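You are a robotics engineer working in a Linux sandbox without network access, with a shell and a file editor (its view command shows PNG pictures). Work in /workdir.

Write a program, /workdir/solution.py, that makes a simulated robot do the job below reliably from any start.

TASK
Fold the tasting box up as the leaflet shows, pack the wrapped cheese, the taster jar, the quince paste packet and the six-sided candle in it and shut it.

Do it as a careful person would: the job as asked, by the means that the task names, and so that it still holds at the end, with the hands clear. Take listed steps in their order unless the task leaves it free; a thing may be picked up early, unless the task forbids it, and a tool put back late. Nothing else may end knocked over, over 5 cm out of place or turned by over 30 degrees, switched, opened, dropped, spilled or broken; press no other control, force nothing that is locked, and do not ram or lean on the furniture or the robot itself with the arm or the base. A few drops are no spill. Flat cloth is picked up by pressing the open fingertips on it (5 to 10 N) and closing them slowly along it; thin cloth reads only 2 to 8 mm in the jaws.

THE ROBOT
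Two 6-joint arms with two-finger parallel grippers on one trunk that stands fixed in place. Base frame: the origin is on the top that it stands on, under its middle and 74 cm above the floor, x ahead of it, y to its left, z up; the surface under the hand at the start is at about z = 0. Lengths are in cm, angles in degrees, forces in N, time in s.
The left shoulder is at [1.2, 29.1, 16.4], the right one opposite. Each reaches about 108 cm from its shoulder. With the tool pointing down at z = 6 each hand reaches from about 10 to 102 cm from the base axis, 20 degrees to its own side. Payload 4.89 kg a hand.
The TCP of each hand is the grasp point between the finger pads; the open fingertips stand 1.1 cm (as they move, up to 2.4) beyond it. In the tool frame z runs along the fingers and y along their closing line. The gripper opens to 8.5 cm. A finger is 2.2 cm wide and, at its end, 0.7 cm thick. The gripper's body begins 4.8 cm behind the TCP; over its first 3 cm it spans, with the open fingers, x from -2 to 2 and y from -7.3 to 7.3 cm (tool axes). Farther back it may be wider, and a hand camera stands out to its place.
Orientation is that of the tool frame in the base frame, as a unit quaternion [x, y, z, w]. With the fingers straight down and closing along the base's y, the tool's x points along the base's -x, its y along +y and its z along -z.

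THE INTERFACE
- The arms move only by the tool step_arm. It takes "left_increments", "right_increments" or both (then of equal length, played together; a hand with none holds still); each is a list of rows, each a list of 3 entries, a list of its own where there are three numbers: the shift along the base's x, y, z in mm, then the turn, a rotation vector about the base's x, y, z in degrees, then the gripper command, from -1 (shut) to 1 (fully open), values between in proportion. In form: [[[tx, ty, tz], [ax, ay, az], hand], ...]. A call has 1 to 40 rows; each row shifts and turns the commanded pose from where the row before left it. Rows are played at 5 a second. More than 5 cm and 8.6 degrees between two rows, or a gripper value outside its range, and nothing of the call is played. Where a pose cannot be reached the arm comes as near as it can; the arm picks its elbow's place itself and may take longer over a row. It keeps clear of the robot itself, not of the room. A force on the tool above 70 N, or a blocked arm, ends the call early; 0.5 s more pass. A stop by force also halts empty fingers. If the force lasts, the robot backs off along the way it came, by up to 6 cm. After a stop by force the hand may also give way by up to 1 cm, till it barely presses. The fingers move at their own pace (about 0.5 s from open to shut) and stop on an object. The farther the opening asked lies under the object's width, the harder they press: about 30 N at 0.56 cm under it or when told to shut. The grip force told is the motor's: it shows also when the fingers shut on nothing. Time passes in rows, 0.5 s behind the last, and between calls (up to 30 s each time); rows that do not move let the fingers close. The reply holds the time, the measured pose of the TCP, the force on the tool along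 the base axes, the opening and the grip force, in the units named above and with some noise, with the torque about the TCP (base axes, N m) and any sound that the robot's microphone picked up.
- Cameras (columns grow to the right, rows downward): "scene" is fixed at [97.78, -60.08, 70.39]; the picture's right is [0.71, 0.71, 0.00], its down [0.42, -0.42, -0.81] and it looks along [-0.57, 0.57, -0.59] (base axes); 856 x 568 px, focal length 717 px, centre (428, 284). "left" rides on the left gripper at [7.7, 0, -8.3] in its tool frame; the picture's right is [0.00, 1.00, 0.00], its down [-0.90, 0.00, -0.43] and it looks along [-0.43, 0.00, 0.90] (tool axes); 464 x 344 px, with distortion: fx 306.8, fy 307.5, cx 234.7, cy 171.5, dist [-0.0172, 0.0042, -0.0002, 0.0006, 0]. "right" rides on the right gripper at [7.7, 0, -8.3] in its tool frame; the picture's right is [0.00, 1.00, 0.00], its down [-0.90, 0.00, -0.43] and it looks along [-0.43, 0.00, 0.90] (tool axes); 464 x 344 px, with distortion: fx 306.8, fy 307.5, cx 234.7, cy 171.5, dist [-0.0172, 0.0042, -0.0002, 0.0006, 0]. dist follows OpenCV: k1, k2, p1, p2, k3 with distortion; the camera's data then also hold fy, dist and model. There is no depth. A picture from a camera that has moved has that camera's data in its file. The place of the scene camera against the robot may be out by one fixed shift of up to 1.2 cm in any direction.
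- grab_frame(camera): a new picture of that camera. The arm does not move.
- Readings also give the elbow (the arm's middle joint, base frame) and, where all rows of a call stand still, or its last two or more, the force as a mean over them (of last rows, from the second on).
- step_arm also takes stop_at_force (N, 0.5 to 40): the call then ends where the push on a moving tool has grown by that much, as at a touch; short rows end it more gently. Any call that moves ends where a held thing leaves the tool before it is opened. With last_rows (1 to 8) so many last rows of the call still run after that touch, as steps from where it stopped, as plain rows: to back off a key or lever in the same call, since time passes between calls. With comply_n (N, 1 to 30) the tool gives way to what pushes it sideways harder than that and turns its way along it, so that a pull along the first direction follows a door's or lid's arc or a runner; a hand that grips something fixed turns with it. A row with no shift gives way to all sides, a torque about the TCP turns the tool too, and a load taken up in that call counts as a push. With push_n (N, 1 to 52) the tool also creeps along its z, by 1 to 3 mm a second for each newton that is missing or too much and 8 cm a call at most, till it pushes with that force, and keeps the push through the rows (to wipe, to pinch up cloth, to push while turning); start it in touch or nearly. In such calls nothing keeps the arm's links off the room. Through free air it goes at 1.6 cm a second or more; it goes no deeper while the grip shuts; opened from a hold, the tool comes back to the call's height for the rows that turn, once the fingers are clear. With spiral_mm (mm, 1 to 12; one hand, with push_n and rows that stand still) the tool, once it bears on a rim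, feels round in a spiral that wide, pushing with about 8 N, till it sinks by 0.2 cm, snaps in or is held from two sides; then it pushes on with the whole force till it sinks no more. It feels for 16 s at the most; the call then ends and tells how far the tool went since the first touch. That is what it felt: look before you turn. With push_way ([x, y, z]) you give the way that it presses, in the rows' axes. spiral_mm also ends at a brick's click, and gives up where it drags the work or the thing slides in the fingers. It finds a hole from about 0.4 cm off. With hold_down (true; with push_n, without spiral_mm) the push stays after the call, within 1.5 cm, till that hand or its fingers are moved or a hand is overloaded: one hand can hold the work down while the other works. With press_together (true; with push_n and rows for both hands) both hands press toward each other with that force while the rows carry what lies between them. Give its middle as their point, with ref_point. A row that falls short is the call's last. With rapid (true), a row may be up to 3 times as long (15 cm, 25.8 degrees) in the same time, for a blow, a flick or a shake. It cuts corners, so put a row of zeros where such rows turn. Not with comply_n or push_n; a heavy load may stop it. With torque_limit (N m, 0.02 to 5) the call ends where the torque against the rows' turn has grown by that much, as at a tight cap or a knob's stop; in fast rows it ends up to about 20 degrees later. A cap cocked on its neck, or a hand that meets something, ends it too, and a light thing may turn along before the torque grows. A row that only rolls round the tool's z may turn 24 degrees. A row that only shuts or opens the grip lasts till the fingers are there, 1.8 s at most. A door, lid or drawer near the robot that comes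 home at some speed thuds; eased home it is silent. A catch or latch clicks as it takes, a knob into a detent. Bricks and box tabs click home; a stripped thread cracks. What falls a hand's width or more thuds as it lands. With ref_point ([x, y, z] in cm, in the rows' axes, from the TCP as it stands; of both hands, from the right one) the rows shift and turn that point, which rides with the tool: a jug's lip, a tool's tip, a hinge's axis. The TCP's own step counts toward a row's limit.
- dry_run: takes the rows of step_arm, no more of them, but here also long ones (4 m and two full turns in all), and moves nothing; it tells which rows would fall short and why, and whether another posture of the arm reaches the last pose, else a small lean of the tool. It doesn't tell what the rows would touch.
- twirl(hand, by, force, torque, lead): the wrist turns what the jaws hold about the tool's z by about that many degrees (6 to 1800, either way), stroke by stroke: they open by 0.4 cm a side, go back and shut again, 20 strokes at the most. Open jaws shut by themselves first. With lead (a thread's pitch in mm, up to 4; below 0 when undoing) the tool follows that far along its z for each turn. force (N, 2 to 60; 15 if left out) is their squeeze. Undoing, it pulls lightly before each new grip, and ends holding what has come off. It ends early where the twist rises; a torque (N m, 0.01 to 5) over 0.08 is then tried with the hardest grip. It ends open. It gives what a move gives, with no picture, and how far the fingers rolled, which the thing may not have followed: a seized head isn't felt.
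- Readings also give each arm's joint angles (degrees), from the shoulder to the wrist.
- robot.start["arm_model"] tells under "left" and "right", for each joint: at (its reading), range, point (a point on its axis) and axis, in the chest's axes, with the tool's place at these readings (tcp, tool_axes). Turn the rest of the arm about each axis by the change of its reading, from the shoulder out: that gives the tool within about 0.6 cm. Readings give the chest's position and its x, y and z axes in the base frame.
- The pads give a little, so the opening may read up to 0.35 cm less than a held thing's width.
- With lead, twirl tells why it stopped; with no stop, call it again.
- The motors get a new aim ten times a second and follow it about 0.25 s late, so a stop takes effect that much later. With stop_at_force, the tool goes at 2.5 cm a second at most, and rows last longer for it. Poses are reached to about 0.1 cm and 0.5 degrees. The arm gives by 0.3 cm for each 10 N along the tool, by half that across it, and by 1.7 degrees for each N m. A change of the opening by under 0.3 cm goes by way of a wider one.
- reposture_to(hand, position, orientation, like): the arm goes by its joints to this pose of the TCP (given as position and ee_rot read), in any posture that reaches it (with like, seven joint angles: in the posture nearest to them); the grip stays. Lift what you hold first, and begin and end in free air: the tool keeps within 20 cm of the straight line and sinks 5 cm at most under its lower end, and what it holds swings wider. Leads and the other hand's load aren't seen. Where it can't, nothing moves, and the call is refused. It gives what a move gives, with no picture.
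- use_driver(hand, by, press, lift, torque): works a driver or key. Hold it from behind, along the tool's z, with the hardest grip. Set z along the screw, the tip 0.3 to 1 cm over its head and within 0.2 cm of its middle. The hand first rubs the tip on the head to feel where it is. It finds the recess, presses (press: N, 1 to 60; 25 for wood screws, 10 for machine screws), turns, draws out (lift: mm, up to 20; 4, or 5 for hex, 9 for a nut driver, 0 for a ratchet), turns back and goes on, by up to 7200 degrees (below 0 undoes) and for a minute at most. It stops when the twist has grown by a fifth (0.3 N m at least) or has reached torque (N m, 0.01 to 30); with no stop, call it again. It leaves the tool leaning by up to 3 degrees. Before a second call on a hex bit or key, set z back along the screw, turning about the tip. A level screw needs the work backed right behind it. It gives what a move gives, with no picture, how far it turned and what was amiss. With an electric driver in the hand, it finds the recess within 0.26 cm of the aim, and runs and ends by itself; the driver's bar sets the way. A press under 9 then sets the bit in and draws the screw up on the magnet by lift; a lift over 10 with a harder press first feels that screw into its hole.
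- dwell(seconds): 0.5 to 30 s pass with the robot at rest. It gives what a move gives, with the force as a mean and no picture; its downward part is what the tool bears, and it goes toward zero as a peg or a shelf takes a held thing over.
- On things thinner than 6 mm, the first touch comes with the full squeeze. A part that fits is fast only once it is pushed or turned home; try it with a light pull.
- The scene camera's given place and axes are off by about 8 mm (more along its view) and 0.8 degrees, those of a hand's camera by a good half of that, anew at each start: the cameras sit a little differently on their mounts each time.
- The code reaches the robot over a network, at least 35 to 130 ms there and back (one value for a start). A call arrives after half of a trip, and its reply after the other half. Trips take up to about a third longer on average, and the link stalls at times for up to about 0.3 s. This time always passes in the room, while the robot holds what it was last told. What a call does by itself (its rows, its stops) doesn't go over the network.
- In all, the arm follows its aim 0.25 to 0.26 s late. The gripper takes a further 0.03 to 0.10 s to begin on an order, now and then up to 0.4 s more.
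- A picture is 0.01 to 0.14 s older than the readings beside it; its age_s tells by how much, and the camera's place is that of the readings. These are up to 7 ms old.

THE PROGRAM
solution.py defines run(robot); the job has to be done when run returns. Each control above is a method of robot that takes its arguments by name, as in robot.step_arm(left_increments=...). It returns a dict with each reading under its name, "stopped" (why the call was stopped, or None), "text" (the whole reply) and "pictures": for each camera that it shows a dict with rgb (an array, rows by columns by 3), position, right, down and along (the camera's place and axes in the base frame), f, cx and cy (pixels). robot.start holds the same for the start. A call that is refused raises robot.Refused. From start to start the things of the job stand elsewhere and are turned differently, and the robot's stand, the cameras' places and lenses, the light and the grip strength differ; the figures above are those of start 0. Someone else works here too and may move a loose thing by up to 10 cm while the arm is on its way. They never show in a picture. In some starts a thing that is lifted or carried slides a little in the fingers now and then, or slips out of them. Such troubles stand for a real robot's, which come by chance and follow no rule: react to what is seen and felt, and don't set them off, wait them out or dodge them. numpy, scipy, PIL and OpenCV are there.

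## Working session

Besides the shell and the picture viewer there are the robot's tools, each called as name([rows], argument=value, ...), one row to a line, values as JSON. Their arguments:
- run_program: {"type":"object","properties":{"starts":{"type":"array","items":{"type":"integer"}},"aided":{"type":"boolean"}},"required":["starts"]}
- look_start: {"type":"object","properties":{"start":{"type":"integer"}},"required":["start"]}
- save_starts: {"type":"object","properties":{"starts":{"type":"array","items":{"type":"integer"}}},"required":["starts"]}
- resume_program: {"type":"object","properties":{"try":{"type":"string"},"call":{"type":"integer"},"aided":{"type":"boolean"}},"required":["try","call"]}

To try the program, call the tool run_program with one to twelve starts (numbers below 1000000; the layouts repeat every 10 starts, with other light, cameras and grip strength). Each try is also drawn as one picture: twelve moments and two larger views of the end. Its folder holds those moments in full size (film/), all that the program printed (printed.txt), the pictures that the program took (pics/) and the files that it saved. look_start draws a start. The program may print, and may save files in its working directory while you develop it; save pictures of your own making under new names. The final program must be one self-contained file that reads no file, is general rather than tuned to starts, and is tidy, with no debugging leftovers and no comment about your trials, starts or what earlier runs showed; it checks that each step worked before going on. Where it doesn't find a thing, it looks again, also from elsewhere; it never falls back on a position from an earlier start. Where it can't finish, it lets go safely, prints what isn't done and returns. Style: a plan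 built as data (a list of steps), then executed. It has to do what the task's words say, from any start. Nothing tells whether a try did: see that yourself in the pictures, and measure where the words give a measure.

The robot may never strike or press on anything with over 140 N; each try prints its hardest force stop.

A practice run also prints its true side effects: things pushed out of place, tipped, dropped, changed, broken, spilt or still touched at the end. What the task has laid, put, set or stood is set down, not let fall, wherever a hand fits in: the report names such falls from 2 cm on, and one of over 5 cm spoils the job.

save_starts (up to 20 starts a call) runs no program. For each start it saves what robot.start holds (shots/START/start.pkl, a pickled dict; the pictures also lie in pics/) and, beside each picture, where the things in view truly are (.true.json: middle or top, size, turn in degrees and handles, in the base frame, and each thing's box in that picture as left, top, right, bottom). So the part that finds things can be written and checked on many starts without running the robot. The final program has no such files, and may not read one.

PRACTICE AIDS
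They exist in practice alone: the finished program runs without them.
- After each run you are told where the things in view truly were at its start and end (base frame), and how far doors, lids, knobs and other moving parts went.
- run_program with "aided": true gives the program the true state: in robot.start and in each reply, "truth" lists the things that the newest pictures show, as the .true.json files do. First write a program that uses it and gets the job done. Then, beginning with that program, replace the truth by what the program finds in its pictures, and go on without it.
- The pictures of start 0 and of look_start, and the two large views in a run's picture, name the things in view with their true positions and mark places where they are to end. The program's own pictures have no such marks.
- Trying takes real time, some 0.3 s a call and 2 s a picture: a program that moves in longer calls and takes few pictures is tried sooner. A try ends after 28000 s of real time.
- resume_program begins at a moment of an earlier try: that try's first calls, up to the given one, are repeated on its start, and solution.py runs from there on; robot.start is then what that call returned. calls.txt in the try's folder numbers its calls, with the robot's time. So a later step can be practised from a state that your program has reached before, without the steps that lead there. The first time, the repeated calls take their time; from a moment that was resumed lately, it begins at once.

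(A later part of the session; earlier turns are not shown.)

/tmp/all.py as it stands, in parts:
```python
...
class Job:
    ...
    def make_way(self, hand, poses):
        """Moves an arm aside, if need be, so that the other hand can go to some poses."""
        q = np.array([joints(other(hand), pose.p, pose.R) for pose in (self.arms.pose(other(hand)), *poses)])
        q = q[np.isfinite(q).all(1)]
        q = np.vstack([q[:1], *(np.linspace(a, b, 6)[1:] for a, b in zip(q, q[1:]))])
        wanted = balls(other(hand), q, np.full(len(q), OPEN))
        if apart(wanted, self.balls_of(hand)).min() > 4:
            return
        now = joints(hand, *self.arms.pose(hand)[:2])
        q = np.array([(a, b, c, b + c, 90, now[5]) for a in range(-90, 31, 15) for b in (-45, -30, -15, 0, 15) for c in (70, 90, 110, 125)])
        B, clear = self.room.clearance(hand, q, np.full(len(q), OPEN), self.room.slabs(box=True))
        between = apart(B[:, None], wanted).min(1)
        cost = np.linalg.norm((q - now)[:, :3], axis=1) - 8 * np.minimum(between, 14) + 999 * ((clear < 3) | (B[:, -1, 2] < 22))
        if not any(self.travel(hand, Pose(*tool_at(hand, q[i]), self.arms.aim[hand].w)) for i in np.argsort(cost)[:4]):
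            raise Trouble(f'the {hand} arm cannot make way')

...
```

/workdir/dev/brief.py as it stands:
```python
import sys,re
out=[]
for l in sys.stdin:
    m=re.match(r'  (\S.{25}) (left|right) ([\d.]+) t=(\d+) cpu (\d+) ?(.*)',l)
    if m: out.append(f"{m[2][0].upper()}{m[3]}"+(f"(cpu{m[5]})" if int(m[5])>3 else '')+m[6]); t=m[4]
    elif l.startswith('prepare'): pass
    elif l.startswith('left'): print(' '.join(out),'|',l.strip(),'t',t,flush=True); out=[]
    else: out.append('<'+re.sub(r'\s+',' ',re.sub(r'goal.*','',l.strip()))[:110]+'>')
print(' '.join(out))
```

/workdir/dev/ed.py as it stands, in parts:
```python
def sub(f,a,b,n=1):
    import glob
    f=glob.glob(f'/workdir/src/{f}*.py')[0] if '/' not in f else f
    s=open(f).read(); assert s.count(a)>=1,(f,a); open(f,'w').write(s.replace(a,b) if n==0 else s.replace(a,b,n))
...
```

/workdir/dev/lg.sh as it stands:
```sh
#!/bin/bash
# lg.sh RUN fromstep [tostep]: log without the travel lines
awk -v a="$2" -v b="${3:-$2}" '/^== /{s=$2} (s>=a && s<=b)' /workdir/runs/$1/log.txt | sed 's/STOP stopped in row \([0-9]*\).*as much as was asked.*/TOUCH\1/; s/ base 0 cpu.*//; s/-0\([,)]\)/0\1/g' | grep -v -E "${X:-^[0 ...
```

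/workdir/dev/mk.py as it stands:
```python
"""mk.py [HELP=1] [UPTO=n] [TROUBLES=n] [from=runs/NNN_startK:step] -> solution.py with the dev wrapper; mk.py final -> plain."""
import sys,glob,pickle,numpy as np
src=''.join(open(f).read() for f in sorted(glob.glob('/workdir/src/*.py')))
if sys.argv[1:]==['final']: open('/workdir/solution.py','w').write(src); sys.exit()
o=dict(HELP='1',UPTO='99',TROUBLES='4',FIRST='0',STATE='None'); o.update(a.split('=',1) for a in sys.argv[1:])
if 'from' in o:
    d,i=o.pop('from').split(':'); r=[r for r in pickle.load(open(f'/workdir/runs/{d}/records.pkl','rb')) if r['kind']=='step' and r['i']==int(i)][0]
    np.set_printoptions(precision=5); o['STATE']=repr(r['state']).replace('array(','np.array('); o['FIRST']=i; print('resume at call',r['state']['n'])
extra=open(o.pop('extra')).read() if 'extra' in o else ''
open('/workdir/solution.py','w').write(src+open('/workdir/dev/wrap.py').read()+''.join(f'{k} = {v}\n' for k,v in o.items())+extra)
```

```bash
cd /workdir; cat dev/ed.py; python3 - <<'E'
exec(open('dev/ed.py').read())
sub('g_','(a, b, c, b + c, 90, now[5])','(a, b, c, b + c, 90, np.clip(now[5], -150, 150))')
E
python3 dev/mk.py; (for k in 9 4 6 7 0 1 2 3; do V=1 python3 dev/mock1.py $k > /tmp/mock_$k.txt 2>&1; done) > /dev/null 2>&1 &
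sleep 200; cat /tmp/mock_9.txt /tmp/mock_4.txt /tmp/mock_6.txt| python3 dev/brief.py
```

```text
def sub(f,a,b,n=1):
    import glob
    f=glob.glob(f'/workdir/src/{f}*.py')[0] if '/' not in f else f
    s=open(f).read(); assert s.count(a)>=1,(f,a); open(f,'w').write(s.replace(a,b) if n==0 else s.replace(a,b,n))
def between(f,a,b,new):
    import glob
    f=glob.glob(f'/workdir/src/{f}*.py')[0] if '/' not in f else f
    s=open(f).read(); i=s.index(a); j=s.index(b,i+1) if b else len(s); open(f,'w').write(s[:i]+new+s[j:])
<== 9> <survey 76 {}> R3.2 L3.7 R4.0 R1.5 R3.7 <stroke [ 48.8 -20.9 -7.7] -> [ 44.8 -20.9 -7.7] > R2.4(cpu6) <stroke [ 44.8 -20.9 -7.7] -> [ 44.8 -14.9 -67.7] > R2.3(cpu4) L4.0 R2.5 <stroke [ 44.8 -14.9 -67.7] -> [ 40.8 -23.9 -22.7] > R2.3 L3.3 L3.3 L4.0 L4.0 L4.0 L4.0 <stroke [ 40.8 -23.9 -22.7] -> [ 38.8 -20.9 -7.7] > L2.1(cpu19) <stroke [ 38.8 -20.9 -7.7] -> [ 42.8 -32.9 -7.7] > L1.8(cpu11) | left 0 calls 328 t 872
<== 4> <survey 68 {}> L4.0 <park jar [ 16.9 -22.3 -96. ] -> [ 32. 36. 270.]> <stroke [21.7 0.8 25.5] -> [29.7 0.8 48. ] > L4.0 R4.0 R2.4 <no route right [ 25.4 -15.2 126.6 119.9 86.5 -22.4] [ 55.3 11.4 115.4 125.3 101.9 97.4] other [ 32.1 -7.9 120.> L4.0 L4.0 L4.0 <park cheese [ 28.5 -25.4 -63. ] -> [32. 64. 90.]> <stroke [29.7 0.8 48. ] -> [ 31.7 -14.2 3. ] > L2.2 L3.7 L4.0 L4.0 L3.2 L4.0 L4.0 <park quince paste [ 19.6 -33.7 86. ] -> [ 32. 36. 270.]> L4.0 L4.0 L4.0 <stroke [ 31.7 -14.2 3. ] -> [ 25.7 -8.2 -57. ] > <no route right [ 30. -45. 90. 45. 90. -150.] [ 94.9 -15.9 152.7 134.1 145. 3.2] other [ 67.3 24.2 79.2 99.7 10> L2.5(cpu8) | left 0 calls 343 t 960
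<== 6> <survey 67 {}> L4.0 <stroke [24.5 4.2 13.8] -> [32.5 4.2 -1.2] > L2.6 R4.0 R3.1 R4.0 <park cheese [ 32.5 -22.5 180. ] -> [ 24. 68. 270.]> R2.7 L4.0 L1.6 L2.3 L4.0 <stroke [32.5 4.2 -1.2] -> [30.5 -7.8 -1.2] > <no route right [ 0. 15. 90. 105. 90. -120.1] [ 49.7 29.4 86.4 103.9 88.8 5.8] other [ 43.1 15. 90.4 105.5 90. > L2.1 L2.5 L4.0 L4.0 L4.0 R4.0 L4.0 <stroke [30.5 -7.8 -1.2] -> [ 26.5 -1.8 -46.2] > L2.1 | left 0 calls 323 t 876
```

run_program(starts=[5,9,4,6], aided=true)

```text
start 5: the program ran to its end; ended at 825 s after 473 calls; force stops 0; side effects: none; picture: runs/049_start5/film.png
truly, at the start (base frame, cm): tasting box middle [48.5, -5.1, 0.2], turned 3.0 degrees; wrapped cheese middle [56.2, -30.7, 1.4], turned 122.0 degrees; tasting box inside top [48.5, -4.9, 0.3], turned 3.0 degrees; taster jar middle [33.1, -33.2, 1.6], turned -99.0 degrees; quince paste packet middle [25.3, -18.0, 1.2], turned -149.0 degrees; six-sided candle middle [61.3, 30.1, 1.3], turned 149.0 degrees; tasting box right front ear middle [61.0, -16.6, 0.2], turned to -0.0 degrees (shut 90.0, open 0.0); tasting box inner wall middle [49.6, -23.3, 0.2], turned to -0.0 degrees (shut 90.0, open 0.0); tasting box wall top middle [49.4, -20.4, 0.2], turned to -0.0 degrees (shut 90.0, open 0.0); tasting box front wall middle [49.2, -17.4, 0.2], turned to -0.0 degrees (shut 90.0, open 0.0); tasting box right lid wing middle [57.8, 20.0, 0.2], turned to 0.0 degrees (shut 90.0, open 0.0); tasting box lid middle [47.1, 19.0, 0.2], turned to 0.0 degrees (shut 90.0, open 0.0); tasting box right back ear middle [59.6, 7.8, 0.2], turned to 0.0 degrees (shut 90.0, open 0.0); tasting box back wall middle [47.8, 7.2, 0.2], turned to -0.0 degrees (shut 90.0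, open 0.0); tasting box right side middle [60.3, -4.4, 0.2], turned to 0.0 degrees (shut 90.0, open 0.0); tasting box lid flap middle [46.4, 30.3, 0.2], turned to 0.0 degrees (shut 90.0, open 0.0)
truly, at the end (base frame, cm): tasting box middle [44.3, -10.7, 0.2], turned -25.0 degrees; wrapped cheese middle [46.2, -15.5, 1.7], turned 142.0 degrees; tasting box inside top [44.3, -10.5, 0.3], turned -25.0 degrees; taster jar middle [49.3, -9.0, 1.9], turned -80.0 degrees; quince paste packet middle [27.5, -12.5, 1.2], turned -149.0 degrees; six-sided candle middle [56.3, -48.0, 1.3], turned 89.0 degrees; tasting box wall top middle [40.4, -19.2, 5.4], turned to 92.8 degrees (shut 90.0, open 0.0); tasting box front wall middle [40.2, -19.5, 2.8], turned to 89.5 degrees (shut 90.0, open 0.0); tasting box inner wall middle [40.5, -18.8, 2.8], turned to 86.4 degrees (shut 90.0, open 0.0); tasting box left side middle [36.0, -6.9, 2.8], turned to 91.3 degrees (shut 90.0, open 0.0); leaflet middle [18.3, 14.0, 13.3], turned 87.0 degrees; tasting box left back ear middle [42.6, 0.3, 2.7], turned to 91.2 degrees (shut 90.0, open 0.0); tasting box right side middle [52.5, -14.5, 2.8], turned to 91.1 degrees (shut 90.0, open 0.0); tasting box right back ear middle [53.7, -5.0, 2.7], turned to 92.8 degrees (shut 90.0, open 0.0)
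truly, parts that move: tasting box right front ear turns from 90 (shut) to 0 (open) degrees: -0 at the start, -78.9 to 151.7 on the way, 89.6 at the end; tasting box inner wall turns from 90 (shut) to 0 (open) degrees: -0 at the start, -0 to 108.9 on the way, 86.4 at the end; tasting box wall top turns from 90 (shut) to 0 (open) degrees: -0 at the start, -0 to 97.6 on the way, 92.8 at the end; tasting box front wall turns from 90 (shut) to 0 (open) degrees: -0 at the start, -0 to 90.7 on the way, 89.5 at the end; tasting box right lid wing turns from 90 (shut) to 0 (open) degrees: 0 at the start, 0 to 168.3 on the way, 92.6 at the end; tasting box lid turns from 90 (shut) to 0 (open) degrees: 0 at the start, -3.8 to 12.3 on the way, -1.5 at the end; tasting box right back ear turns from 90 (shut) to 0 (open) degrees: 0 at the start, -78.8 to 170.5 on the way, 92.8 at the end; tasting box back wall turns from 90 (shut) to 0 (open) degrees: -0 at the start, -0.9 to 90.5 on the way, 1.5 at the end
tuck in the right back ear: the candle is not in the fingers
pack the quince paste: the quince paste is not in the fingers
pack the quince paste: the quince paste cannot be moved to a better place
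left 4 clock 824.3

start 9: the program ran to its end; ended at 279 s after 159 calls; force stops 0; side effects: none; picture: runs/049_start9/film.png
truly, at the start (base frame, cm): tasting box middle [48.8, -20.9, 0.2], turned -8.0 degrees; wrapped cheese middle [61.1, -45.7, 1.4], turned 150.0 degrees; tasting box inside top [48.9, -20.7, 0.3], turned -8.0 degrees; taster jar middle [45.6, -47.3, 1.6], turned 123.0 degrees; quince paste packet middle [27.1, -37.2, 1.2], turned 101.0 degrees; six-sided candle middle [38.6, 24.0, 1.3], turned -139.0 degrees; tasting box back wall middle [50.5, -8.7, 0.2], turned to -0.0 degrees (shut 90.0, open 0.0); tasting box left back ear middle [38.8, -7.2, 0.2], turned to 0.0 degrees (shut 90.0, open 0.0); tasting box lid middle [52.1, 3.0, 0.2], turned to 0.0 degrees (shut 90.0, open 0.0); tasting box left lid wing middle [41.4, 4.8, 0.2], turned to 0.0 degrees (shut 90.0, open 0.0); tasting box left side middle [37.1, -19.3, 0.2], turned to 0.0 degrees (shut 90.0, open 0.0); tasting box right back ear middle [62.2, -10.3, 0.2], turned to 0.0 degrees (shut 90.0, open 0.0); tasting box right lid wing middle [62.8, 1.9, 0.2], turned to 0.0 degrees (shut 90.0, open 0.0); tasting box right side middle [60.5, -22.5, 0.2], turned to 0.0 degrees (shut 90.0, open 0.0); leaflet middle [17.9, 1.4, 13.3], turned 89.0 degrees; tasting box lid flap middle [53.6, 14.2, 0.2], turned to 0.0 degrees (shut 90.0, open 0.0)
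truly, at the end (base frame, cm): tasting box middle [48.6, -20.7, 0.2], turned -8.0 degrees; wrapped cheese middle [61.1, -45.7, 1.4], turned 150.0 degrees; tasting box inside top [48.7, -20.5, 0.3], turned -8.0 degrees; taster jar middle [45.6, -47.3, 1.6], turned 123.0 degrees; quince paste packet middle [27.1, -37.2, 1.2], turned 101.0 degrees; six-sided candle middle [38.6, 24.0, 1.3], turned -139.0 degrees; tasting box right side middle [57.8, -22.1, 2.8], turned to 86.9 degrees (shut 90.0, open 0.0); tasting box left front ear middle [36.1, -30.5, 2.9], turned to -41.9 degrees (shut 90.0, open 0.0); tasting box right back ear middle [61.4, -11.0, 2.7], turned to -42.0 degrees (shut 90.0, open 0.0); tasting box left side middle [39.7, -19.4, 2.8], turned to 92.2 degrees (shut 90.0, open 0.0); tasting box back wall middle [50.4, -8.5, 0.2], turned to 0.0 degrees (shut 90.0, open 0.0); tasting box right front ear middle [53.5, -31.2, 3.0], turned to 82.8 degrees (shut 90.0, open 0.0); tasting box left back ear middle [39.4, -7.7, 2.9], turned to -41.9 degrees (shut 90.0, open 0.0); tasting box front wall middle [46.8, -32.9, 0.2], turned to 0.0 degrees (shut 90.0, open 0.0); tasting box wall top middle [46.4, -35.9, 0.2], turned to -0.0 degrees (shut 90.0, open 0.0); tasting box inner wall middle [46.0, -38.8, 0.2], turned to -0.0 degrees (shut 90.0, open 0.0)
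truly, parts that move: tasting box back wall turns from 90 (shut) to 0 (open) degrees: -0 at the start, -0 to 0.3 on the way, 0 at the end; tasting box left back ear turns from 90 (shut) to 0 (open) degrees: 0 at the start, -78.8 to 0.2 on the way, -41.9 at the end; tasting box lid turns from 90 (shut) to 0 (open) degrees: 0 at the start, -0.2 to 0 on the way, -0 at the end; tasting box left lid wing turns from 90 (shut) to 0 (open) degrees: 0 at the start, 0 to 0 on the way, 0 at the end; tasting box left side turns from 90 (shut) to 0 (open) degrees: 0 at the start, 0 to 161.2 on the way, 92.2 at the end; tasting box right back ear turns from 90 (shut) to 0 (open) degrees: 0 at the start, -78.9 to 0.1 on the way, -42 at the end; tasting box right lid wing turns from 90 (shut) to 0 (open) degrees: 0 at the start, 0 to 0 on the way, 0 at the end; tasting box right side turns from 90 (shut) to 0 (open) degrees: 0 at the start, 0 to 161.3 on the way, 86.9 at the end
tuck in the left front ear: the arm would meet the robot's body
tuck in the left front ear: the arm would meet the robot's body
left 15 clock 278.9

start 4: the program ran to its end; ended at 961 s after 536 calls; force stops 0; side effects: none; picture: runs/049_start4/film.png
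truly, at the start (base frame, cm): tasting box middle [21.7, 0.8, 0.2], turned 25.0 degrees; wrapped cheese middle [28.5, -25.4, 1.4], turned -63.0 degrees; tasting box inside top [21.6, 1.0, 0.3], turned 25.0 degrees; taster jar middle [16.9, -22.3, 1.6], turned -96.0 degrees; six-sided candle middle [29.9, 50.5, 1.3], turned 105.0 degrees; tasting box right front ear middle [37.6, -5.2, 0.2], turned to -0.0 degrees (shut 90.0, open 0.0); tasting box right side middle [32.3, 5.9, 0.2], turned to 0.0 degrees (shut 90.0, open 0.0); tasting box right back ear middle [27.1, 17.0, 0.2], turned to 0.0 degrees (shut 90.0, open 0.0)
truly, at the end (base frame, cm): tasting box middle [29.5, -11.2, 0.2], turned -3.0 degrees; wrapped cheese middle [33.0, -15.2, 1.7], turned -21.0 degrees; tasting box inside top [29.5, -11.1, 0.3], turned -3.0 degrees; taster jar middle [33.3, -7.7, 1.9], turned -145.0 degrees; quince paste packet middle [26.1, -7.3, 1.5], turned -48.0 degrees; six-sided candle middle [25.6, -14.8, 1.6], turned 12.0 degrees; tasting box lid flap middle [30.5, 6.2, 23.0], turned to 55.1 degrees (shut 90.0, open 0.0); tasting box wall top middle [28.9, -20.6, 5.5], turned to 83.9 degrees (shut 90.0, open 0.0); tasting box front wall middle [28.9, -20.9, 2.8], turned to 89.5 degrees (shut 90.0, open 0.0); tasting box inner wall middle [28.9, -20.2, 2.9], turned to 95.3 degrees (shut 90.0, open 0.0); tasting box lid middle [30.4, 4.9, 12.6], turned to 29.6 degrees (shut 90.0, open 0.0); tasting box right lid wing middle [38.9, 2.5, 13.5], turned to 92.2 degrees (shut 90.0, open 0.0); tasting box right side middle [38.6, -11.8, 2.8], turned to 90.4 degrees (shut 90.0, open 0.0); tasting box left lid wing middle [21.7, 3.5, 13.5], turned to 93.3 degrees (shut 90.0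, open 0.0); tasting box left side middle [20.4, -10.7, 2.8], turned to 91.3 degrees (shut 90.0, open 0.0); tasting box right back ear middle [36.2, -2.3, 2.8], turned to 90.6 degrees (shut 90.0, open 0.0)
truly, parts that move: tasting box right front ear turns from 90 (shut) to 0 (open) degrees: -0 at the start, -78.9 to 153.9 on the way, 89.6 at the end; tasting box right side turns from 90 (shut) to 0 (open) degrees: 0 at the start, 0 to 161.5 on the way, 90.4 at the end; tasting box right back ear turns from 90 (shut) to 0 (open) degrees: 0 at the start, -78.8 to 166.7 on the way, 90.6 at the end; tasting box left side turns from 90 (shut) to 0 (open) degrees: 0 at the start, 0 to 161.2 on the way, 91.3 at the end; tasting box left back ear turns from 90 (shut) to 0 (open) degrees: 0 at the start, -78.7 to 169 on the way, 91.7 at the end; tasting box back wall turns from 90 (shut) to 0 (open) degrees: -0 at the start, -0.8 to 90.5 on the way, 90.5 at the end; tasting box left front ear turns from 90 (shut) to 0 (open) degrees: -0 at the start, -78.7 to 153.6 on the way, 89.6 at the end; tasting box front wall turns from 90 (shut) to 0 (open) degrees: -0 at the start, -0 to 90.6 on the way, 89.5 at the end
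fold the lid forward: it did not stay
fold the lid forward: it did not stay
left 2 clock 960.8

start 6: the program ran to its end; ended at 678 s after 383 calls; force stops 2, the hardest at 70 N; side effects: none; picture: runs/049_start6/film.png
truly, at the start (base frame, cm): tasting box middle [24.5, 4.2, 0.2], turned 14.0 degrees; wrapped cheese middle [32.5, -22.5, 1.4], turned 180.0 degrees; taster jar middle [32.4, -33.4, 1.6], turned -11.0 degrees; quince paste packet middle [16.8, -25.2, 1.2], turned 166.0 degrees; six-sided candle middle [31.4, 57.7, 1.3], turned -137.0 degrees; tasting box right side middle [35.9, 7.0, 0.2], turned to 0.0 degrees (shut 90.0, open 0.0); tasting box right back ear middle [33.0, 18.9, 0.2], turned to 0.0 degrees (shut 90.0, open 0.0)
truly, at the end (base frame, cm): tasting box middle [30.5, -8.3, 0.2], turned -2.0 degrees; wrapped cheese middle [20.1, 68.5, 1.4], turned -30.0 degrees; tasting box inside top [30.5, -8.2, 0.3], turned -2.0 degrees; taster jar middle [32.4, -33.4, 1.6], turned -11.0 degrees; quince paste packet middle [16.8, -25.2, 1.2], turned 166.0 degrees; six-sided candle middle [31.4, 57.7, 1.3], turned -137.0 degrees; tasting box right lid wing middle [39.9, 15.8, 2.5], turned to 93.7 degrees (shut 90.0, open 0.0); tasting box left lid wing middle [20.6, 16.5, 0.4], turned to 0.5 degrees (shut 90.0, open 0.0); tasting box right back ear middle [37.0, 0.7, 2.7], turned to 91.1 degrees (shut 90.0, open 0.0); tasting box lid middle [31.4, 15.8, 0.4], turned to -1.5 degrees (shut 90.0, open 0.0); tasting box back wall middle [31.0, 4.0, 0.2], turned to 2.0 degrees (shut 90.0, open 0.0); tasting box left back ear middle [24.7, 1.1, 2.7], turned to 92.0 degrees (shut 90.0, open 0.0); tasting box lid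 flap middle [31.7, 27.1, 0.5], turned to 0.3 degrees (shut 90.0, open 0.0); tasting box right side middle [39.6, -8.6, 2.8], turned to 91.3 degrees (shut 90.0, open 0.0); tasting box left side middle [21.5, -8.0, 2.8], turned to 91.4 degrees (shut 90.0, open 0.0); tasting box wall top middle [30.2, -17.7, 5.5], turned to 87.6 degrees (shut 90.0, open 0.0)
truly, parts that move: tasting box right side turns from 90 (shut) to 0 (open) degrees: 0 at the start, 0 to 161.4 on the way, 91.3 at the end; tasting box right back ear turns from 90 (shut) to 0 (open) degrees: 0 at the start, -78.9 to 167.2 on the way, 91.1 at the end; tasting box left front ear turns from 90 (shut) to 0 (open) degrees: -0 at the start, -78.8 to 151.8 on the way, 89.6 at the end; tasting box left side turns from 90 (shut) to 0 (open) degrees: 0 at the start, 0 to 161.3 on the way, 91.4 at the end; tasting box front wall turns from 90 (shut) to 0 (open) degrees: -0 at the start, -0 to 90.7 on the way, 89.5 at the end; tasting box wall top turns from 90 (shut) to 0 (open) degrees: -0 at the start, -0 to 97 on the way, 87.6 at the end; tasting box inner wall turns from 90 (shut) to 0 (open) degrees: -0 at the start, -0 to 109.6 on the way, 91.6 at the end; tasting box left back ear turns from 90 (shut) to 0 (open) degrees: 0 at the start, -78.8 to 168.6 on the way, 92 at the end
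fold up the left wing: stopped in row 3 (left hand): the force on the tool passed its limit at 70 N (the readings are from after the stop); the commanded pose is now the measured one
fold up the left wing: stopped in row 3 (left hand): the force on the tool passed its limit at 70 N (the readings are from after the stop); the commanded pose is now the measured one
left 8 clock 677.6
```

```bash
cd /workdir; for k in 7 0 1 2 3; do cat /tmp/mock_$k.txt | python3 dev/brief.py; done; grep -E "^==|SEE|THING|HELP|RETREAT|CHOICE|LEAF" runs/049_start4/log.txt | sed 's/ base 0 cpu.*//' | cut -c1-110 | awk '{printf "%s; ", $0} /^==/{print ""}' | sed 's/   */ /g' | cut -c1-700
```

```text
<== 7> <survey 70 {}> <no route left [ 59.2 -40.2 72.5 32.3 90. -99.1] [ 46.7 -15. 144.8 141.3 86.3 -107.7] other [68.7 23.6 65. 88.6> R4.0 <park quince paste [ 27.2 -20.8 234. ] -> [12. 72. 0.]> <park candle [ 30.4 44.6 129. ] -> [28. 72. 0.]> <stroke [ 21. 2.1 -19.8] -> [31. 17.1 2.7] > <no route right [ 30. -45. 90. 45. 90. -123.5] [ 42.8 33.6 80.8 93.1 73. -143.1] other [ 16.9 -10.3 117. 106.6 > L2.4 R4.0 R3.0 R4.0 R4.0 <no route right [ 47.1 11.3 97.2 108.5 90. -135.5] [ 56.4 17.9 110.9 140.7 91.8 8.5] other [ 42.5 -18.3 139.9 1> L4.0 <stroke [31. 17.1 2.7] -> [ 31. -15.9 2.7] > L2.6 L3.9 L4.0 L3.9 L3.5 L4.0 <park jar [ 3.9 -17. 63. ] -> [ 12. 24. 270.]> L4.0 L4.0 L4.0 L4.0 <stroke [ 31. -15.9 2.7] -> [ 27. -6.9 -57.3] > L2.7 | left 0 calls 347 t 940

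<== 0> <survey 74 {}> <no route left [ -15. -15. 70. 55. 90. -103.6] [ 36.2 22.9 103.2 137.2 85.2 66.7] other [43.3 28.2 58.2 86.4 90> R3.2 L4.0 R3.7 <stroke [ 50.6 -12.3 -15. ] -> [48.6 -9.3 7.5] > R2.2(cpu5) R3.9 R2.4 <stroke [48.6 -9.3 7.5] -> [ 44.6 -0.3 -52.5] > R2.2 L4.0 L1.6 <park jar [ 40.3 -36.4 -117. ] -> [ 32. -56. 270.]> <stroke [ 44.6 -0.3 -52.5] -> [ 42.6 -24.3 -15. ] > R2.1 L3.7 L3.9 R4.0 L4.0 L4.0 L4.0 <stroke [ 42.6 -24.3 -15. ] -> [ 42.6 -18.3 -7.5] > L2.3(cpu10) <stroke [ 42.6 -18.3 -7.5] -> [ 42.6 -30.3 -7.5] > L1.5(cpu10) | left 0 calls 339 t 908

<== 1> <survey 73 {}> <park candle [ 39.9 36.2 111. ] -> [ 36. 56. 270.]> <stroke [52.5 -8.8 4.1] -> [44.9 -3.1 4.1] > <no route right [ 30. -15. 70. 55. 90. 77.9] [ 32.5 6.3 125.6 142.5 95.7 -62.1] other [ 36. 7.1 106.4 118.4 89.> L2.1 <stroke [44.9 -3.1 4.1] -> [46.9 -3.1 4.1] > R2.7(cpu4) <stroke [46.9 -3.1 4.1] -> [ 48.9 8.9 -48.4] > R2.2 R1.5 R4.0 <stroke [ 48.9 8.9 -48.4] -> [ 48.9 -0.1 -10.9] > R2.3(cpu4) L2.3 L3.0 L4.0 L4.0 R2.3 L3.8 <no route right [ 51.1 36.6 71. 121. 113.6 59.2] [ -47.6 -12.6 132.5 99.7 60.8 -126.9] other [ -15. 0. 90. 90. > <no route right [ 51.1 36.6 71. 121. 113.6 59.2] [ -47.6 -12.6 132.5 99.7 60.8 -126.9] other [ -15. 0. 90. 90. > <no route right [ 51.1 36.6 71. 121. 113.6 59.2] [ -47.6 -12.6 132.5 99.7 60.8 -126.9] other [ -15. 0. 90. 90. > <no route right [ 51.1 36.6 71. 121. 113.6 59.2] [ -47.6 -12.6 132.5 99.7 60.8 -126.9] other [ -15. 0. 90. 90. > <no route right [ 51.1 36.6 71. 121. 113.6 59.2] [ -47.6 -12.6 132.5 99.7 60.8 -126.9] other [ -15. 0. 90. 90. > <no route right [ 51.1 36.6 71. 121. 113.6 59.2] [ -47.6 -12.6 132.5 99.7 60.8 -126.9] other [ -15. 0. 90. 90. > <pack the cheese: there is no way for the arms> <TROUBLE> | left 6 calls 262 t 715

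<== 2> <no route right [ 30.5 -2. 95.8 93.8 90. -108.4] [79.8 23.7 64.8 88.5 90. 77.8] other [ -15. -45. 125. 80. 90. > <no route right [ 30.5 -2. 95.8 93.8 90. -108.4] [79.8 23.7 64.8 88.5 90. 77.8] other [ -15. -45. 125. 80. 90. > <no route right [ 30.5 -2. 95.8 93.8 90. -108.4] [79.8 23.7 64.8 88.5 90. 77.8] other [ -15. -45. 125. 80. 90. > <no route right [ 30.5 -2. 95.8 93.8 90. -108.4] [79.8 23.7 64.8 88.5 90. 77.8] other [ -15. -45. 125. 80. 90. > <no route right [ 30.5 -2. 95.8 93.8 90. -108.4] [79.8 23.7 64.8 88.5 90. 77.8] other [ -15. -45. 125. 80. 90. > <no route right [ 30.5 -2. 95.8 93.8 90. -108.4] [79.8 23.7 64.8 88.5 90. 77.8] other [ -15. -45. 125. 80. 90. > <Traceback (most recent call last):> <File "/workdir/dev/mock1.py", line 75, in <module>> <print('==',k); r=Mock(k); r.leaflet=L[k]['leaflet']; j=Dry(r); j.k=k; j.survey(); print('survey',round(r.s['cl> <~~~~~~~~^^> <File "/workdir/dev/mock1.py", line 49, in survey> <s.look_at(hand, point, np.degrees(np.arctan2(home[1], home[0])) + side)> <~~~~~~~~~^^^^^^^^^^^^^^^^^^^^^^^^^^^^^^^^^^^^^^^^^^^^^^^^^^^^^^^^^^^^^^> <File "/tmp/all.py", line 1511, in look_at> <self.bring({hand: poses[cost.argmin()]})> <~~~~~~~~~~^^^^^^^^^^^^^^^^^^^^^^^^^^^^^^> <File "/tmp/all.py", line 1459, in bring> <raise Trouble('there is no way for the arms')> <Trouble: there is no way for the arms>
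<== 3> <survey 73 {}> <no route left [ 59.2 -40.2 72.5 32.3 90. -99.5] [ 48.4 -17.4 146.3 140. 85.6 -111.3] other [69.1 22.5 66.6 89.> R3.7 <park candle [20.2 42.8 27. ] -> [ 24. 68. 270.]> <stroke [ 18.3 2.4 -25.2] -> [ 24.3 8.4 -10.2] > L2.9 R4.0 <tuck in the left front ear: the cheese cannot be moved to a better place> <TROUBLE> | left 15 calls 87 t 270

 LEAFLET True (-20.2,16.3,88.0); THING#1 candle True err (0.00,-0.70,12.00); HELPED; THING#2 cheese True err (-0.10,0.00,3.00); THING#3 quince paste True err (-0.10,0.10,1.00); THING#4 jar True err (0.10,-0.10,6.00); == 0 fold up the right side at call 32; 
 CHOICE left 1 4.0 cpu 0; SEE#6 True err (-0.09,0.06,0.06) ; SEE#7 True err (-0.12,0.02,-0.13) ; SEE#8 True err (-0.08,0.02,-0.07) ; == 1 fold up the left side at call 62; 
 THING#10 jar True err (0.10,0.10,6.00); SEE#11 True err (-0.15,0.07,-0.02) ; SEE#12 True err (-0.18,0.09,-0.20) ; CHOICE right 1 4.0 cpu 2; SEE#13 True err (-0.12,0.14,-0.03) ; SEE#14 True err (-0.13,0.14,-0.02) ; SEE#15 True err (-0.10,0.15,0.33) ; == 2 tuck in the right front ear at call 119; 
 CHOICE right -1 4.0 cpu 0; SEE#17 True err (-0.09,0.16,0.39) ; SEE#18 True err (-0.10,0.16,0.24) ; SEE#19 True err (-0.12,0.10,-0.08) ; == 3 tuck in the left front ear at call 140; 
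 CHOICE right 1 2.5 cpu 0; SEE#21 True err (-0.12,0.11,-0.05) ; SEE#22 True err (-0.16,0.14,0.01) lfe:-37/-41; SEE#23 True err (-0.19,0.11,-0.21) lfe:66/84; == 4 fold up the front wall at call 160; 
 CHOICE left (1, 1) 4.0 cpu 0; SEE#25 True err (-0.18,0.13,-0.14) lfe:68/84; SEE#26 True err (-0.19,0.13,-0.14) lfe:69/84; SEE#27 True err (-0.13,0.08,0.02) ; == 5 roll the inner wall over and click its tabs home at call 188; 
 CHOICE left 1 4.0 cpu 0; SEE#29 True err (-0.09,0.26,0.29) ; SEE#30 True err (-0.06,0.30,0.39) ; SEE#31 True err (-0.19,0.15,0.18) wt:90/84 iw:90/95; == 6 tuck in the right back ear at call 222; 
 CHOICE left 1 4.0 cpu 0; SEE#33 True err (-0.20,0.08,0.13) wt:90/84 iw:90/95; SEE#34 True err (-0.24,0.04,-0.22) wt:90/84 iw:90/95; SEE#35 True err (-0.08,0.04,-0.19) wt:90/84 iw:90/95; == 7 tuck in the left back ear at call 242; 
 THING#37 jar True err (0.00,0.00,-7.00); SEE#38 True err (-0.04,0.06,0.04) wt:90/84 iw:90/95; SEE#39 True err (-0.02,0.07,-0.07) wt:90/84 iw:90/95; CHOICE left 1 2.9 cpu 2; SEE#40 True err (0.04,-0.01,-0.16) wt:90/84 iw:90/95; SEE#41 True err (0.06,-0.05,-0.17) wt:90/84 iw:90/95; SEE#42 True err (0.00,0.02,0.01) wt:90/84 iw:90/95; == 8 fold up the back wall at call 288; 
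 CHOICE left (1, -1) 2.2 cpu 0; SEE#44 True err (0.02,-0.04,0.17) wt:90/84 iw:90/95; SEE#45 True err (0.03,0.07,0.11) wt:90/84 iw:90/95 base -1 cpu 0.1; SEE#46 True err (0.08,0.08,0.37) wt:90/84 iw:90/95 base -1 cpu 0.1; SEE#47 True err (0.09,0.03,0.19) wt:90/84 iw:90/95 base -0 cpu 0.2; == 9 fold up the right wing at call 330; 
 CHOICE left -1 4.0 cpu 0; SEE#49 True err (-0.02,0.10,-0.01) wt:90/84 iw:90/95 base 1 cpu 0.2; SEE#50 True err (0.08,0.06,0.07) wt:90/84 iw:90/95 base 3 cpu 0.3; SEE#51 True err (0.02,0.07,-0.03) wt:90/84 iw:90/95; == 10 fold up the left wing at call 361; 
 SEE#53 True err (0.05,0.02,0.15) wt:90/84 iw:90/95; SEE#54 True err (0.09,0.08,0.32) wt:90/84 iw:90/95 base 1 cpu 0.2; CHOICE left 1 3.2 cpu 2; SEE#55 True err (0.10,-0.01,0.29) wt:90/84 iw:90/95 base -0 cpu 0.2; SEE#56 True err (0.09,0.01,0.01) wt:90/84 iw:90/95 base 4 cpu 0.2; SEE#57 True err (0.07,-0.00,0.01) wt:90/84 iw:90/95 base -0 cpu 0.2; == 11 fold up the flap at call 406; 
 CHOICE left 1 3.3 cpu 0; SEE#59 True err (0.08,0.01,0.06) wt:90/84 iw:90/95 base -0 cpu 0.2; SEE#60 True err (0.14,-0.01,0.32) wt:90/84 iw:90/95 flap:-5/0 base 3 cpu 0.2; SEE#61 True err (0.10,0.01,0.09) wt:90/84 iw:90/95 base -1 cpu 0.2; == 12 pack the cheese at call 432; 
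 CHOICE left [ 3.7 -3.7 45. ] 4.0 cpu 0; THING#63 cheese True err (-0.10,-0.10,3.00); SEE#64 True err (0.04,-0.01,0.04) wt:90/84 iw:90/95; == 13 pack the jar at call 448; 
 CHOICE left [ 3.7 3.7 -45. ] 4.0 cpu 0; THING#66 jar True err (-0.10,0.10,7.00); SEE#67 True err (0.07,0.01,0.04) wt:90/84 iw:90/95; == 14 pack the quince paste at call 464; 
 CHOICE right [-3.7 3.7 45. ] 4.0 cpu 0; THING#69 quince paste True err (-1.10,-0.10,-5.00); HELPED; THING#70 quince paste True err (-0.10,0.10,0.00); SEE#71 True err (0.01,0.02,-0.12) wt:90/84 iw:90/95 base 1 cpu 0.2; == 15 pack the candle at call 491; 
 CHOICE right [ -3.7 -3.7 135. ] 4.0 cpu 0; THING#73 candle True err (-0.10,0.10,0.00); SEE#74 True err (-0.05,-0.12,-0.16) wt:90/84 iw:90/95 base 2 cpu 0.2; == 16 fold the lid forward at call 506; 
 CHOICE left (55, 130) 4.0 cpu 0; SEE#76 True err (0.05,0.02,0.07) wt:90/84 iw:90/95; SEE#77 True err (0.02,0.00,0.38) wt:90/84 iw:90/95 bw:41/5 base 1 cpu 0.3; HELPED; CHOICE left (55, 230) 4.0 cpu 0; SEE#78 True err (0.06,0.05,0.37) ; SEE#79 True err (0.08,0.08,0.15) wt:90/84 iw:90/95 bw:46/90 base -0 cpu 0.5; HELPED; 
```

```bash
cd /workdir; bash dev/lg.sh 049_start4 16 | head -50
```

```text
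== 16 fold the lid forward at call 506
   CHOICE left (55, 130) 4.0 cpu 0
   SEE#76 True err (0.05,0.02,0.07) wt:90/84 iw:90/95
512 909s start R6 tip(0.07,-10.98,2.59) w0.00 F(0,0,0) |   
513 917s work L40 tip(-0.02,3.89,20.89) w0.00 F(-1,1,0) | lid=40 at=(29.5,-11.3,-3.5) cheese=(33.0,-15.2,1.7,-21.0) jar=(33.3,-7.8,1.9,-145.0) quince paste=(26.1,-7.4,1.5,-48.0) candle=(25.6
514 921s work L15 tip(-0.09,-4.11,14.33) w0.00 F(-1,0,0) | lid=58 jar=(33.3,-7.7,1.9,-145.0)  
515 926s work L20 tip(-0.18,28.52,18.26) w0.00 F(0,0,0) | lid=27 at=(29.5,-11.2,-3.4) quince paste=(26.1,-7.3,1.5,-48.0)  
516 927s work R4 tip(-0.09,-12.95,8.53) w0.00 F(1,0,0) | at=(29.5,-11.2,-3.6)  
517 928s travel<let_go L5 tip(-0.36,28.44,28.24) w0.00 F(1,0,-1) | at=(29.5,-11.2,-3.4)  
518 930s travel<let_go R6 tip(0.18,-12.98,18.50) w0.00 F(1,0,0) | at=(29.5,-11.2,-3.6)  
   SEE#77 True err (0.02,0.00,0.38) wt:90/84 iw:90/95 bw:41/5 base 1 cpu 0.3
   HELPED
   CHOICE left (55, 230) 4.0 cpu 0
522 932s travel<bring R5 tip(0.06,-11.21,10.59) w0.00 F(0,0,-1) | at=(29.5,-11.2,-3.4)  
523 937s travel<bring L20 tip(0.25,38.04,20.33) w0.00 F(0,0,0) | bw=40 at=(29.5,-11.2,-3.3)  
   SEE#78 True err (0.06,0.05,0.37) 
527 939s start R6 tip(-0.05,-11.36,2.57) w0.00 F(0,0,0) |   
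528 948s work L40 tip(0.06,5.18,21.30) w0.00 F(-1,0,1) | bw=73 lid=40  
529 952s work L16 tip(0.01,-4.32,14.25) w0.00 F(0,0,0) | bw=90 lid=59  
530 956s work L20 tip(-0.23,28.37,18.32) w0.00 F(0,1,0) | lid=30 at=(29.5,-11.2,-3.4)  
531 958s work R4 tip(0.10,-13.36,8.67) w0.00 F(0,-1,0) |   
   SEE#79 True err (0.08,0.08,0.15) wt:90/84 iw:90/95 bw:46/90 base -0 cpu 0.5
   HELPED
LEFT 2
```

```bash
cd /workdir; W=230 bash dev/lg.sh 049_start6 10 | head -50; echo; W=230 X=xxx bash dev/lg.sh 049_start9 3 | head -40
```

```text
== 10 fold up the left wing at call 309
311 559s travel<bring L21 tip(1.44,-26.17,17.05) w8.52 F(0,1,2) | at=(32.3,3.7,-2.1)  
   THING#48 cheese True err (0.08,0.05,0.00)
313 561s carry<park L5 tip(0.94,-26.02,5.17) w7.23 F(0,1,0) |   
314 563s carry<park L9 tip(1.01,-26.00,1.33) w7.23 F(0,0,-1) |   
315 565s carry<park L5 tip(1.00,-26.00,0.85) w5.14 F(0,-1,1) |   
316 567s carry<park L4 tip(0.85,-25.97,8.95) w5.14 F(-1,0,-1) | cheese=(32.4,-22.5,9.5,180.0)  
317 575s travel<carry L40 tip(-14.76,63.84,8.80) w5.14 F(0,1,0) | at=(32.3,3.7,-2.0) cheese=(19.8,68.3,9.3,-30.0)  
319 578s carry<park L4 tip(-14.55,64.02,2.41) w5.14 F(0,0,-2) | cheese=(20.0,68.4,3.0,-30.0)  
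320 580s touch<carry L11 tip(-14.47,64.05,0.86) w5.14 F(-1,0,0) | cheese=(20.1,68.5,1.4,-30.0) TOUCH10
321 582s carry<park L4 tip(-14.47,64.04,1.11) w6.31 F(-1,0,0) |   
322 584s back_off<carry L5 tip(-14.39,64.07,9.12) w6.31 F(0,0,0) |   
323 592s travel<bring L40 tip(11.89,4.22,17.24) w2.37 F(-1,0,0) | at=(32.3,3.7,-2.1)  
   SEE#49 True err (0.10,0.07,-0.12) 
329 597s stroke<slide L4 tip(9.31,0.05,3.36) w2.37 F(0,0,0) |   
330 599s pinch<stroke L5 tip(9.11,0.08,3.35) w0.31 F(0,0,-1) | at=(32.5,3.7,-2.0) tilt=1  
331 606s stroke<slide L29 tip(9.09,0.08,3.36) w0.31 F(0,0,0) | at=(30.5,-8.3,-2.0)  
332 607s stroke<slide L3 tip(9.07,0.06,3.37) w2.40 F(1,0,0) | at=(30.6,-8.3,-2.0) tilt=0  
333 609s back_off<let_go L5 tip(9.03,0.16,10.40) w2.40 F(0,0,2) |   
   SEE#50 True err (0.02,0.03,-0.05)  base -0 cpu 0.2
   CHOICE left 1 2.3 cpu 2
338 615s travel<bring L17 tip(-15.49,25.06,19.95) w0.00 F(1,-1,-1) | at=(30.6,-8.3,-1.9)  
   SEE#51 True err (0.03,0.09,-0.01)  base -0 cpu 0.2
343 623s hold_down<start R4 tip(3.58,21.08,1.75) w0.05 F(1,0,0) |   
344 625s touch<hold_down R13 tip(3.52,21.21,0.55) w0.05 F(0,0,2) | lid=0 at=(30.6,-8.2,-2.1) tilt=5 TOUCH9
345 627s press<hold_down R6 tip(3.60,21.22,0.40) w0.05 F(-3,-2,48) | at=(30.6,-8.2,-1.9)  
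   SEE#52 True err (0.00,0.06,-0.13)  base 5 cpu 0.3
349 630s work L8 tip(-15.04,24.95,0.73) w0.00 F(0,0,-1) rF(-3,-1,46) |   
350 632s touch<feel_table L6 tip(-14.95,25.11,0.02) w0.00 F(0,0,0) rF(-2,-2,47) |  TOUCH6
351 633s feel_table<work L2 tip(-14.96,25.09,0.01) w0.00 F(-1,-1,2) rF(-2,-2,46) |   
352 634s bear_on<work L6 tip(-14.58,25.20,0.00) w0.00 F(0,-1,2) rF(-1,0,4) | bw=3 at=(30.5,-8.3,-2.0) tilt=3 STOP stopped in row 3 (left hand): the force on the tool passed its limit at 70 N (the readings are from after the  
   RETREAT <run_path>.Trouble: stopped in row 3 (left hand): the force on the tool passed its limit at 70 N (the readings are from after the stop); the commanded pose is now the measured one
353 635s retreat<retreat L2 tip(-14.57,25.20,0.01) w0.00 F(-1,0,0) rF(2,1,4) |   
354 637s back_off<retreat L5 tip(-14.62,25.02,5.88) w0.00 F(0,0,0) rF(0,0,4) |   
356 640s back_off<let_go R5 tip(3.64,21.44,7.45) w0.05 F(0,0,0) | bw=4 lid=-2 tilt=0  
   SEE#53 True err (0.04,0.11,0.05) lw:5/0 base -0 cpu 0.2
   CHOICE left -1 2.2 cpu 0
   SEE#54 True err (0.07,0.01,-0.07)  base -0 cpu 0.2
366 658s hold_down<start R4 tip(3.77,20.96,1.75) w0.05 F(0,0,1) |   
367 660s touch<hold_down R13 tip(3.64,20.97,0.60) w0.05 F(0,1,2) | lid=0 tilt=4 TOUCH8
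368 662s press<hold_down R6 tip(3.63,20.96,0.56) w0.05 F(-2,-2,48) |   
   SEE#55 True err (0.08,0.04,-0.14)  base 3 cpu 0.3
372 666s work L9 tip(-14.89,25.13,0.80) w0.00 F(0,0,0) rF(-2,-3,46) | at=(30.6,-8.3,-1.9)  
373 667s touch<feel_table L6 tip(-14.84,25.10,0.02) w0.00 F(0,0,2) rF(-2,-2,47) |  TOUCH6
374 668s feel_table<work L2 tip(-14.95,25.09,0.01) w0.00 F(1,-1,2) rF(-3,-1,47) |   
375 670s bear_on<work L6 tip(-14.37,25.19,0.04) w0.00 F(-1,0,0) | bw=2 at=(30.5,-8.3,-2.0) tilt=2 STOP stopped in row 3 (left hand): the force on the tool passed its limit at 70 N (the readings are from after the  
   RETREAT <run_path>.Trouble: stopped in row 3 (left hand): the force on the tool passed its limit at 70 N (the readings are from after the stop); the commanded pose is now the measured one
376 671s retreat<retreat L2 tip(-14.34,25.16,0.02) w0.00 F(-1,1,0) rF(1,0,4) |   
377 672s back_off<retreat L5 tip(-14.34,25.16,6.03) w0.00 F(0,-1,0) rF(0,0,3) |   
379 676s back_off<let_go R5 tip(3.55,21.07,7.63) w0.05 F(0,0,0) | lid=-2 at=(30.5,-8.3,-2.2) tilt=0  

== 3 tuck in the left front ear at call 116
   CHOICE right 1 1.5 cpu 0
117 236s travel<bring L11 tip(3.13,2.84,8.33) w0.02 F(-1,0,-1) |   
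118 238s travel<bring R9 tip(-13.51,-9.98,20.26) w0.02 F(0,1,0) |   
   SEE#18 True err (0.08,-0.02,-0.02) 
122 240s hold_down<start L4 tip(3.09,3.14,1.76) w0.02 F(0,0,0) |   
123 243s touch<hold_down L13 tip(3.00,3.16,0.55) w0.02 F(-1,0,0) | at=(48.7,-20.9,-8.3) TOUCH9
124 245s press<hold_down L6 tip(3.02,3.21,0.43) w0.02 F(-3,1,46) | at=(48.7,-20.9,-8.2)  
   SEE#19 True err (0.07,0.00,-0.00) 
128 248s work lF(-4,1,45) R8 tip(-13.33,-9.98,1.41) w0.02 F(0,0,0) |   
129 249s work lF(-4,0,46) R36 tip(-13.20,-10.40,1.46) w0.02 F(1,0,0) |   row 2: the arm would meet the robot's body; short by 0.5 cm and 0.0 degrees
   RETREAT <run_path>.OutOfReach: the arm would meet the robot's body
130 250s retreat<retreat lF(-4,0,45) R2 tip(-13.21,-10.40,1.45) w0.02 F(1,1,0) |   
131 251s back_off<retreat lF(-4,0,46) R5 tip(-14.64,-10.43,7.18) w0.02 F(1,0,0) |   
132 253s back_off<let_go L5 tip(2.56,3.47,5.10) w0.02 F(0,0,0) | at=(48.7,-20.8,-8.4)  
133 255s travel<let_go L5 tip(2.70,3.36,14.96) w0.02 F(0,-1,0) |   
134 256s travel<let_go R6 tip(-14.55,-10.58,17.21) w0.02 F(-1,-1,0) |   
   SEE#20 True err (0.05,-0.04,0.07) 
   CHOICE right 1 1.5 cpu 0
138 259s travel<bring L4 tip(2.87,2.83,8.33) w0.02 F(0,0,0) |   
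139 260s travel<bring R3 tip(-13.46,-9.97,20.24) w0.02 F(0,-1,0) |   
   SEE#21 True err (0.08,-0.05,0.12) 
143 262s hold_down<start L4 tip(3.07,3.02,1.85) w0.02 F(1,0,1) |   
144 264s touch<hold_down L13 tip(3.27,3.01,0.54) w0.02 F(1,0,0) | at=(48.7,-20.8,-8.2) TOUCH9
145 266s press<hold_down L6 tip(3.23,3.00,0.43) w0.02 F(-2,0,44) |   
   SEE#22 True err (0.11,-0.03,-0.12) 
149 269s work lF(-2,0,48) R8 tip(-13.46,-9.81,1.31) w0.02 F(0,0,0) |   
150 270s work lF(-1,0,48) R36 tip(-13.42,-10.08,1.25) w0.02 F(0,-1,0) |   row 1: the arm would meet the robot's body; short by 0.4 cm and 0.0 degrees
151 271s work lF(-1,-1,48) R10 tip(-13.42,-10.08,1.29) w0.02 F(0,0,-1) |   row 1: the arm would meet the robot's body; short by 1.1 cm and 0.0 degrees
   RETREAT <run_path>.OutOfReach: the arm would meet the robot's body
152 272s retreat<retreat lF(-2,-1,46) R2 tip(-13.42,-10.08,1.29) w0.02 F(0,0,0) |   
153 274s back_off<retreat lF(-2,0,46) R5 tip(-14.90,-10.17,6.99) w0.02 F(-1,0,-1) |   
154 275s back_off<let_go L5 tip(2.91,3.25,5.11) w0.02 F(0,0,0) | at=(48.6,-20.7,-8.2)  
155 277s travel<let_go L5 tip(2.89,3.15,14.97) w0.02 F(-1,0,0) |   
156 279s travel<let_go R6 tip(-14.84,-10.21,17.00) w0.02 F(0,-1,0) |   
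   SEE#23 True err (0.09,-0.04,-0.15) 
LEFT 15
```

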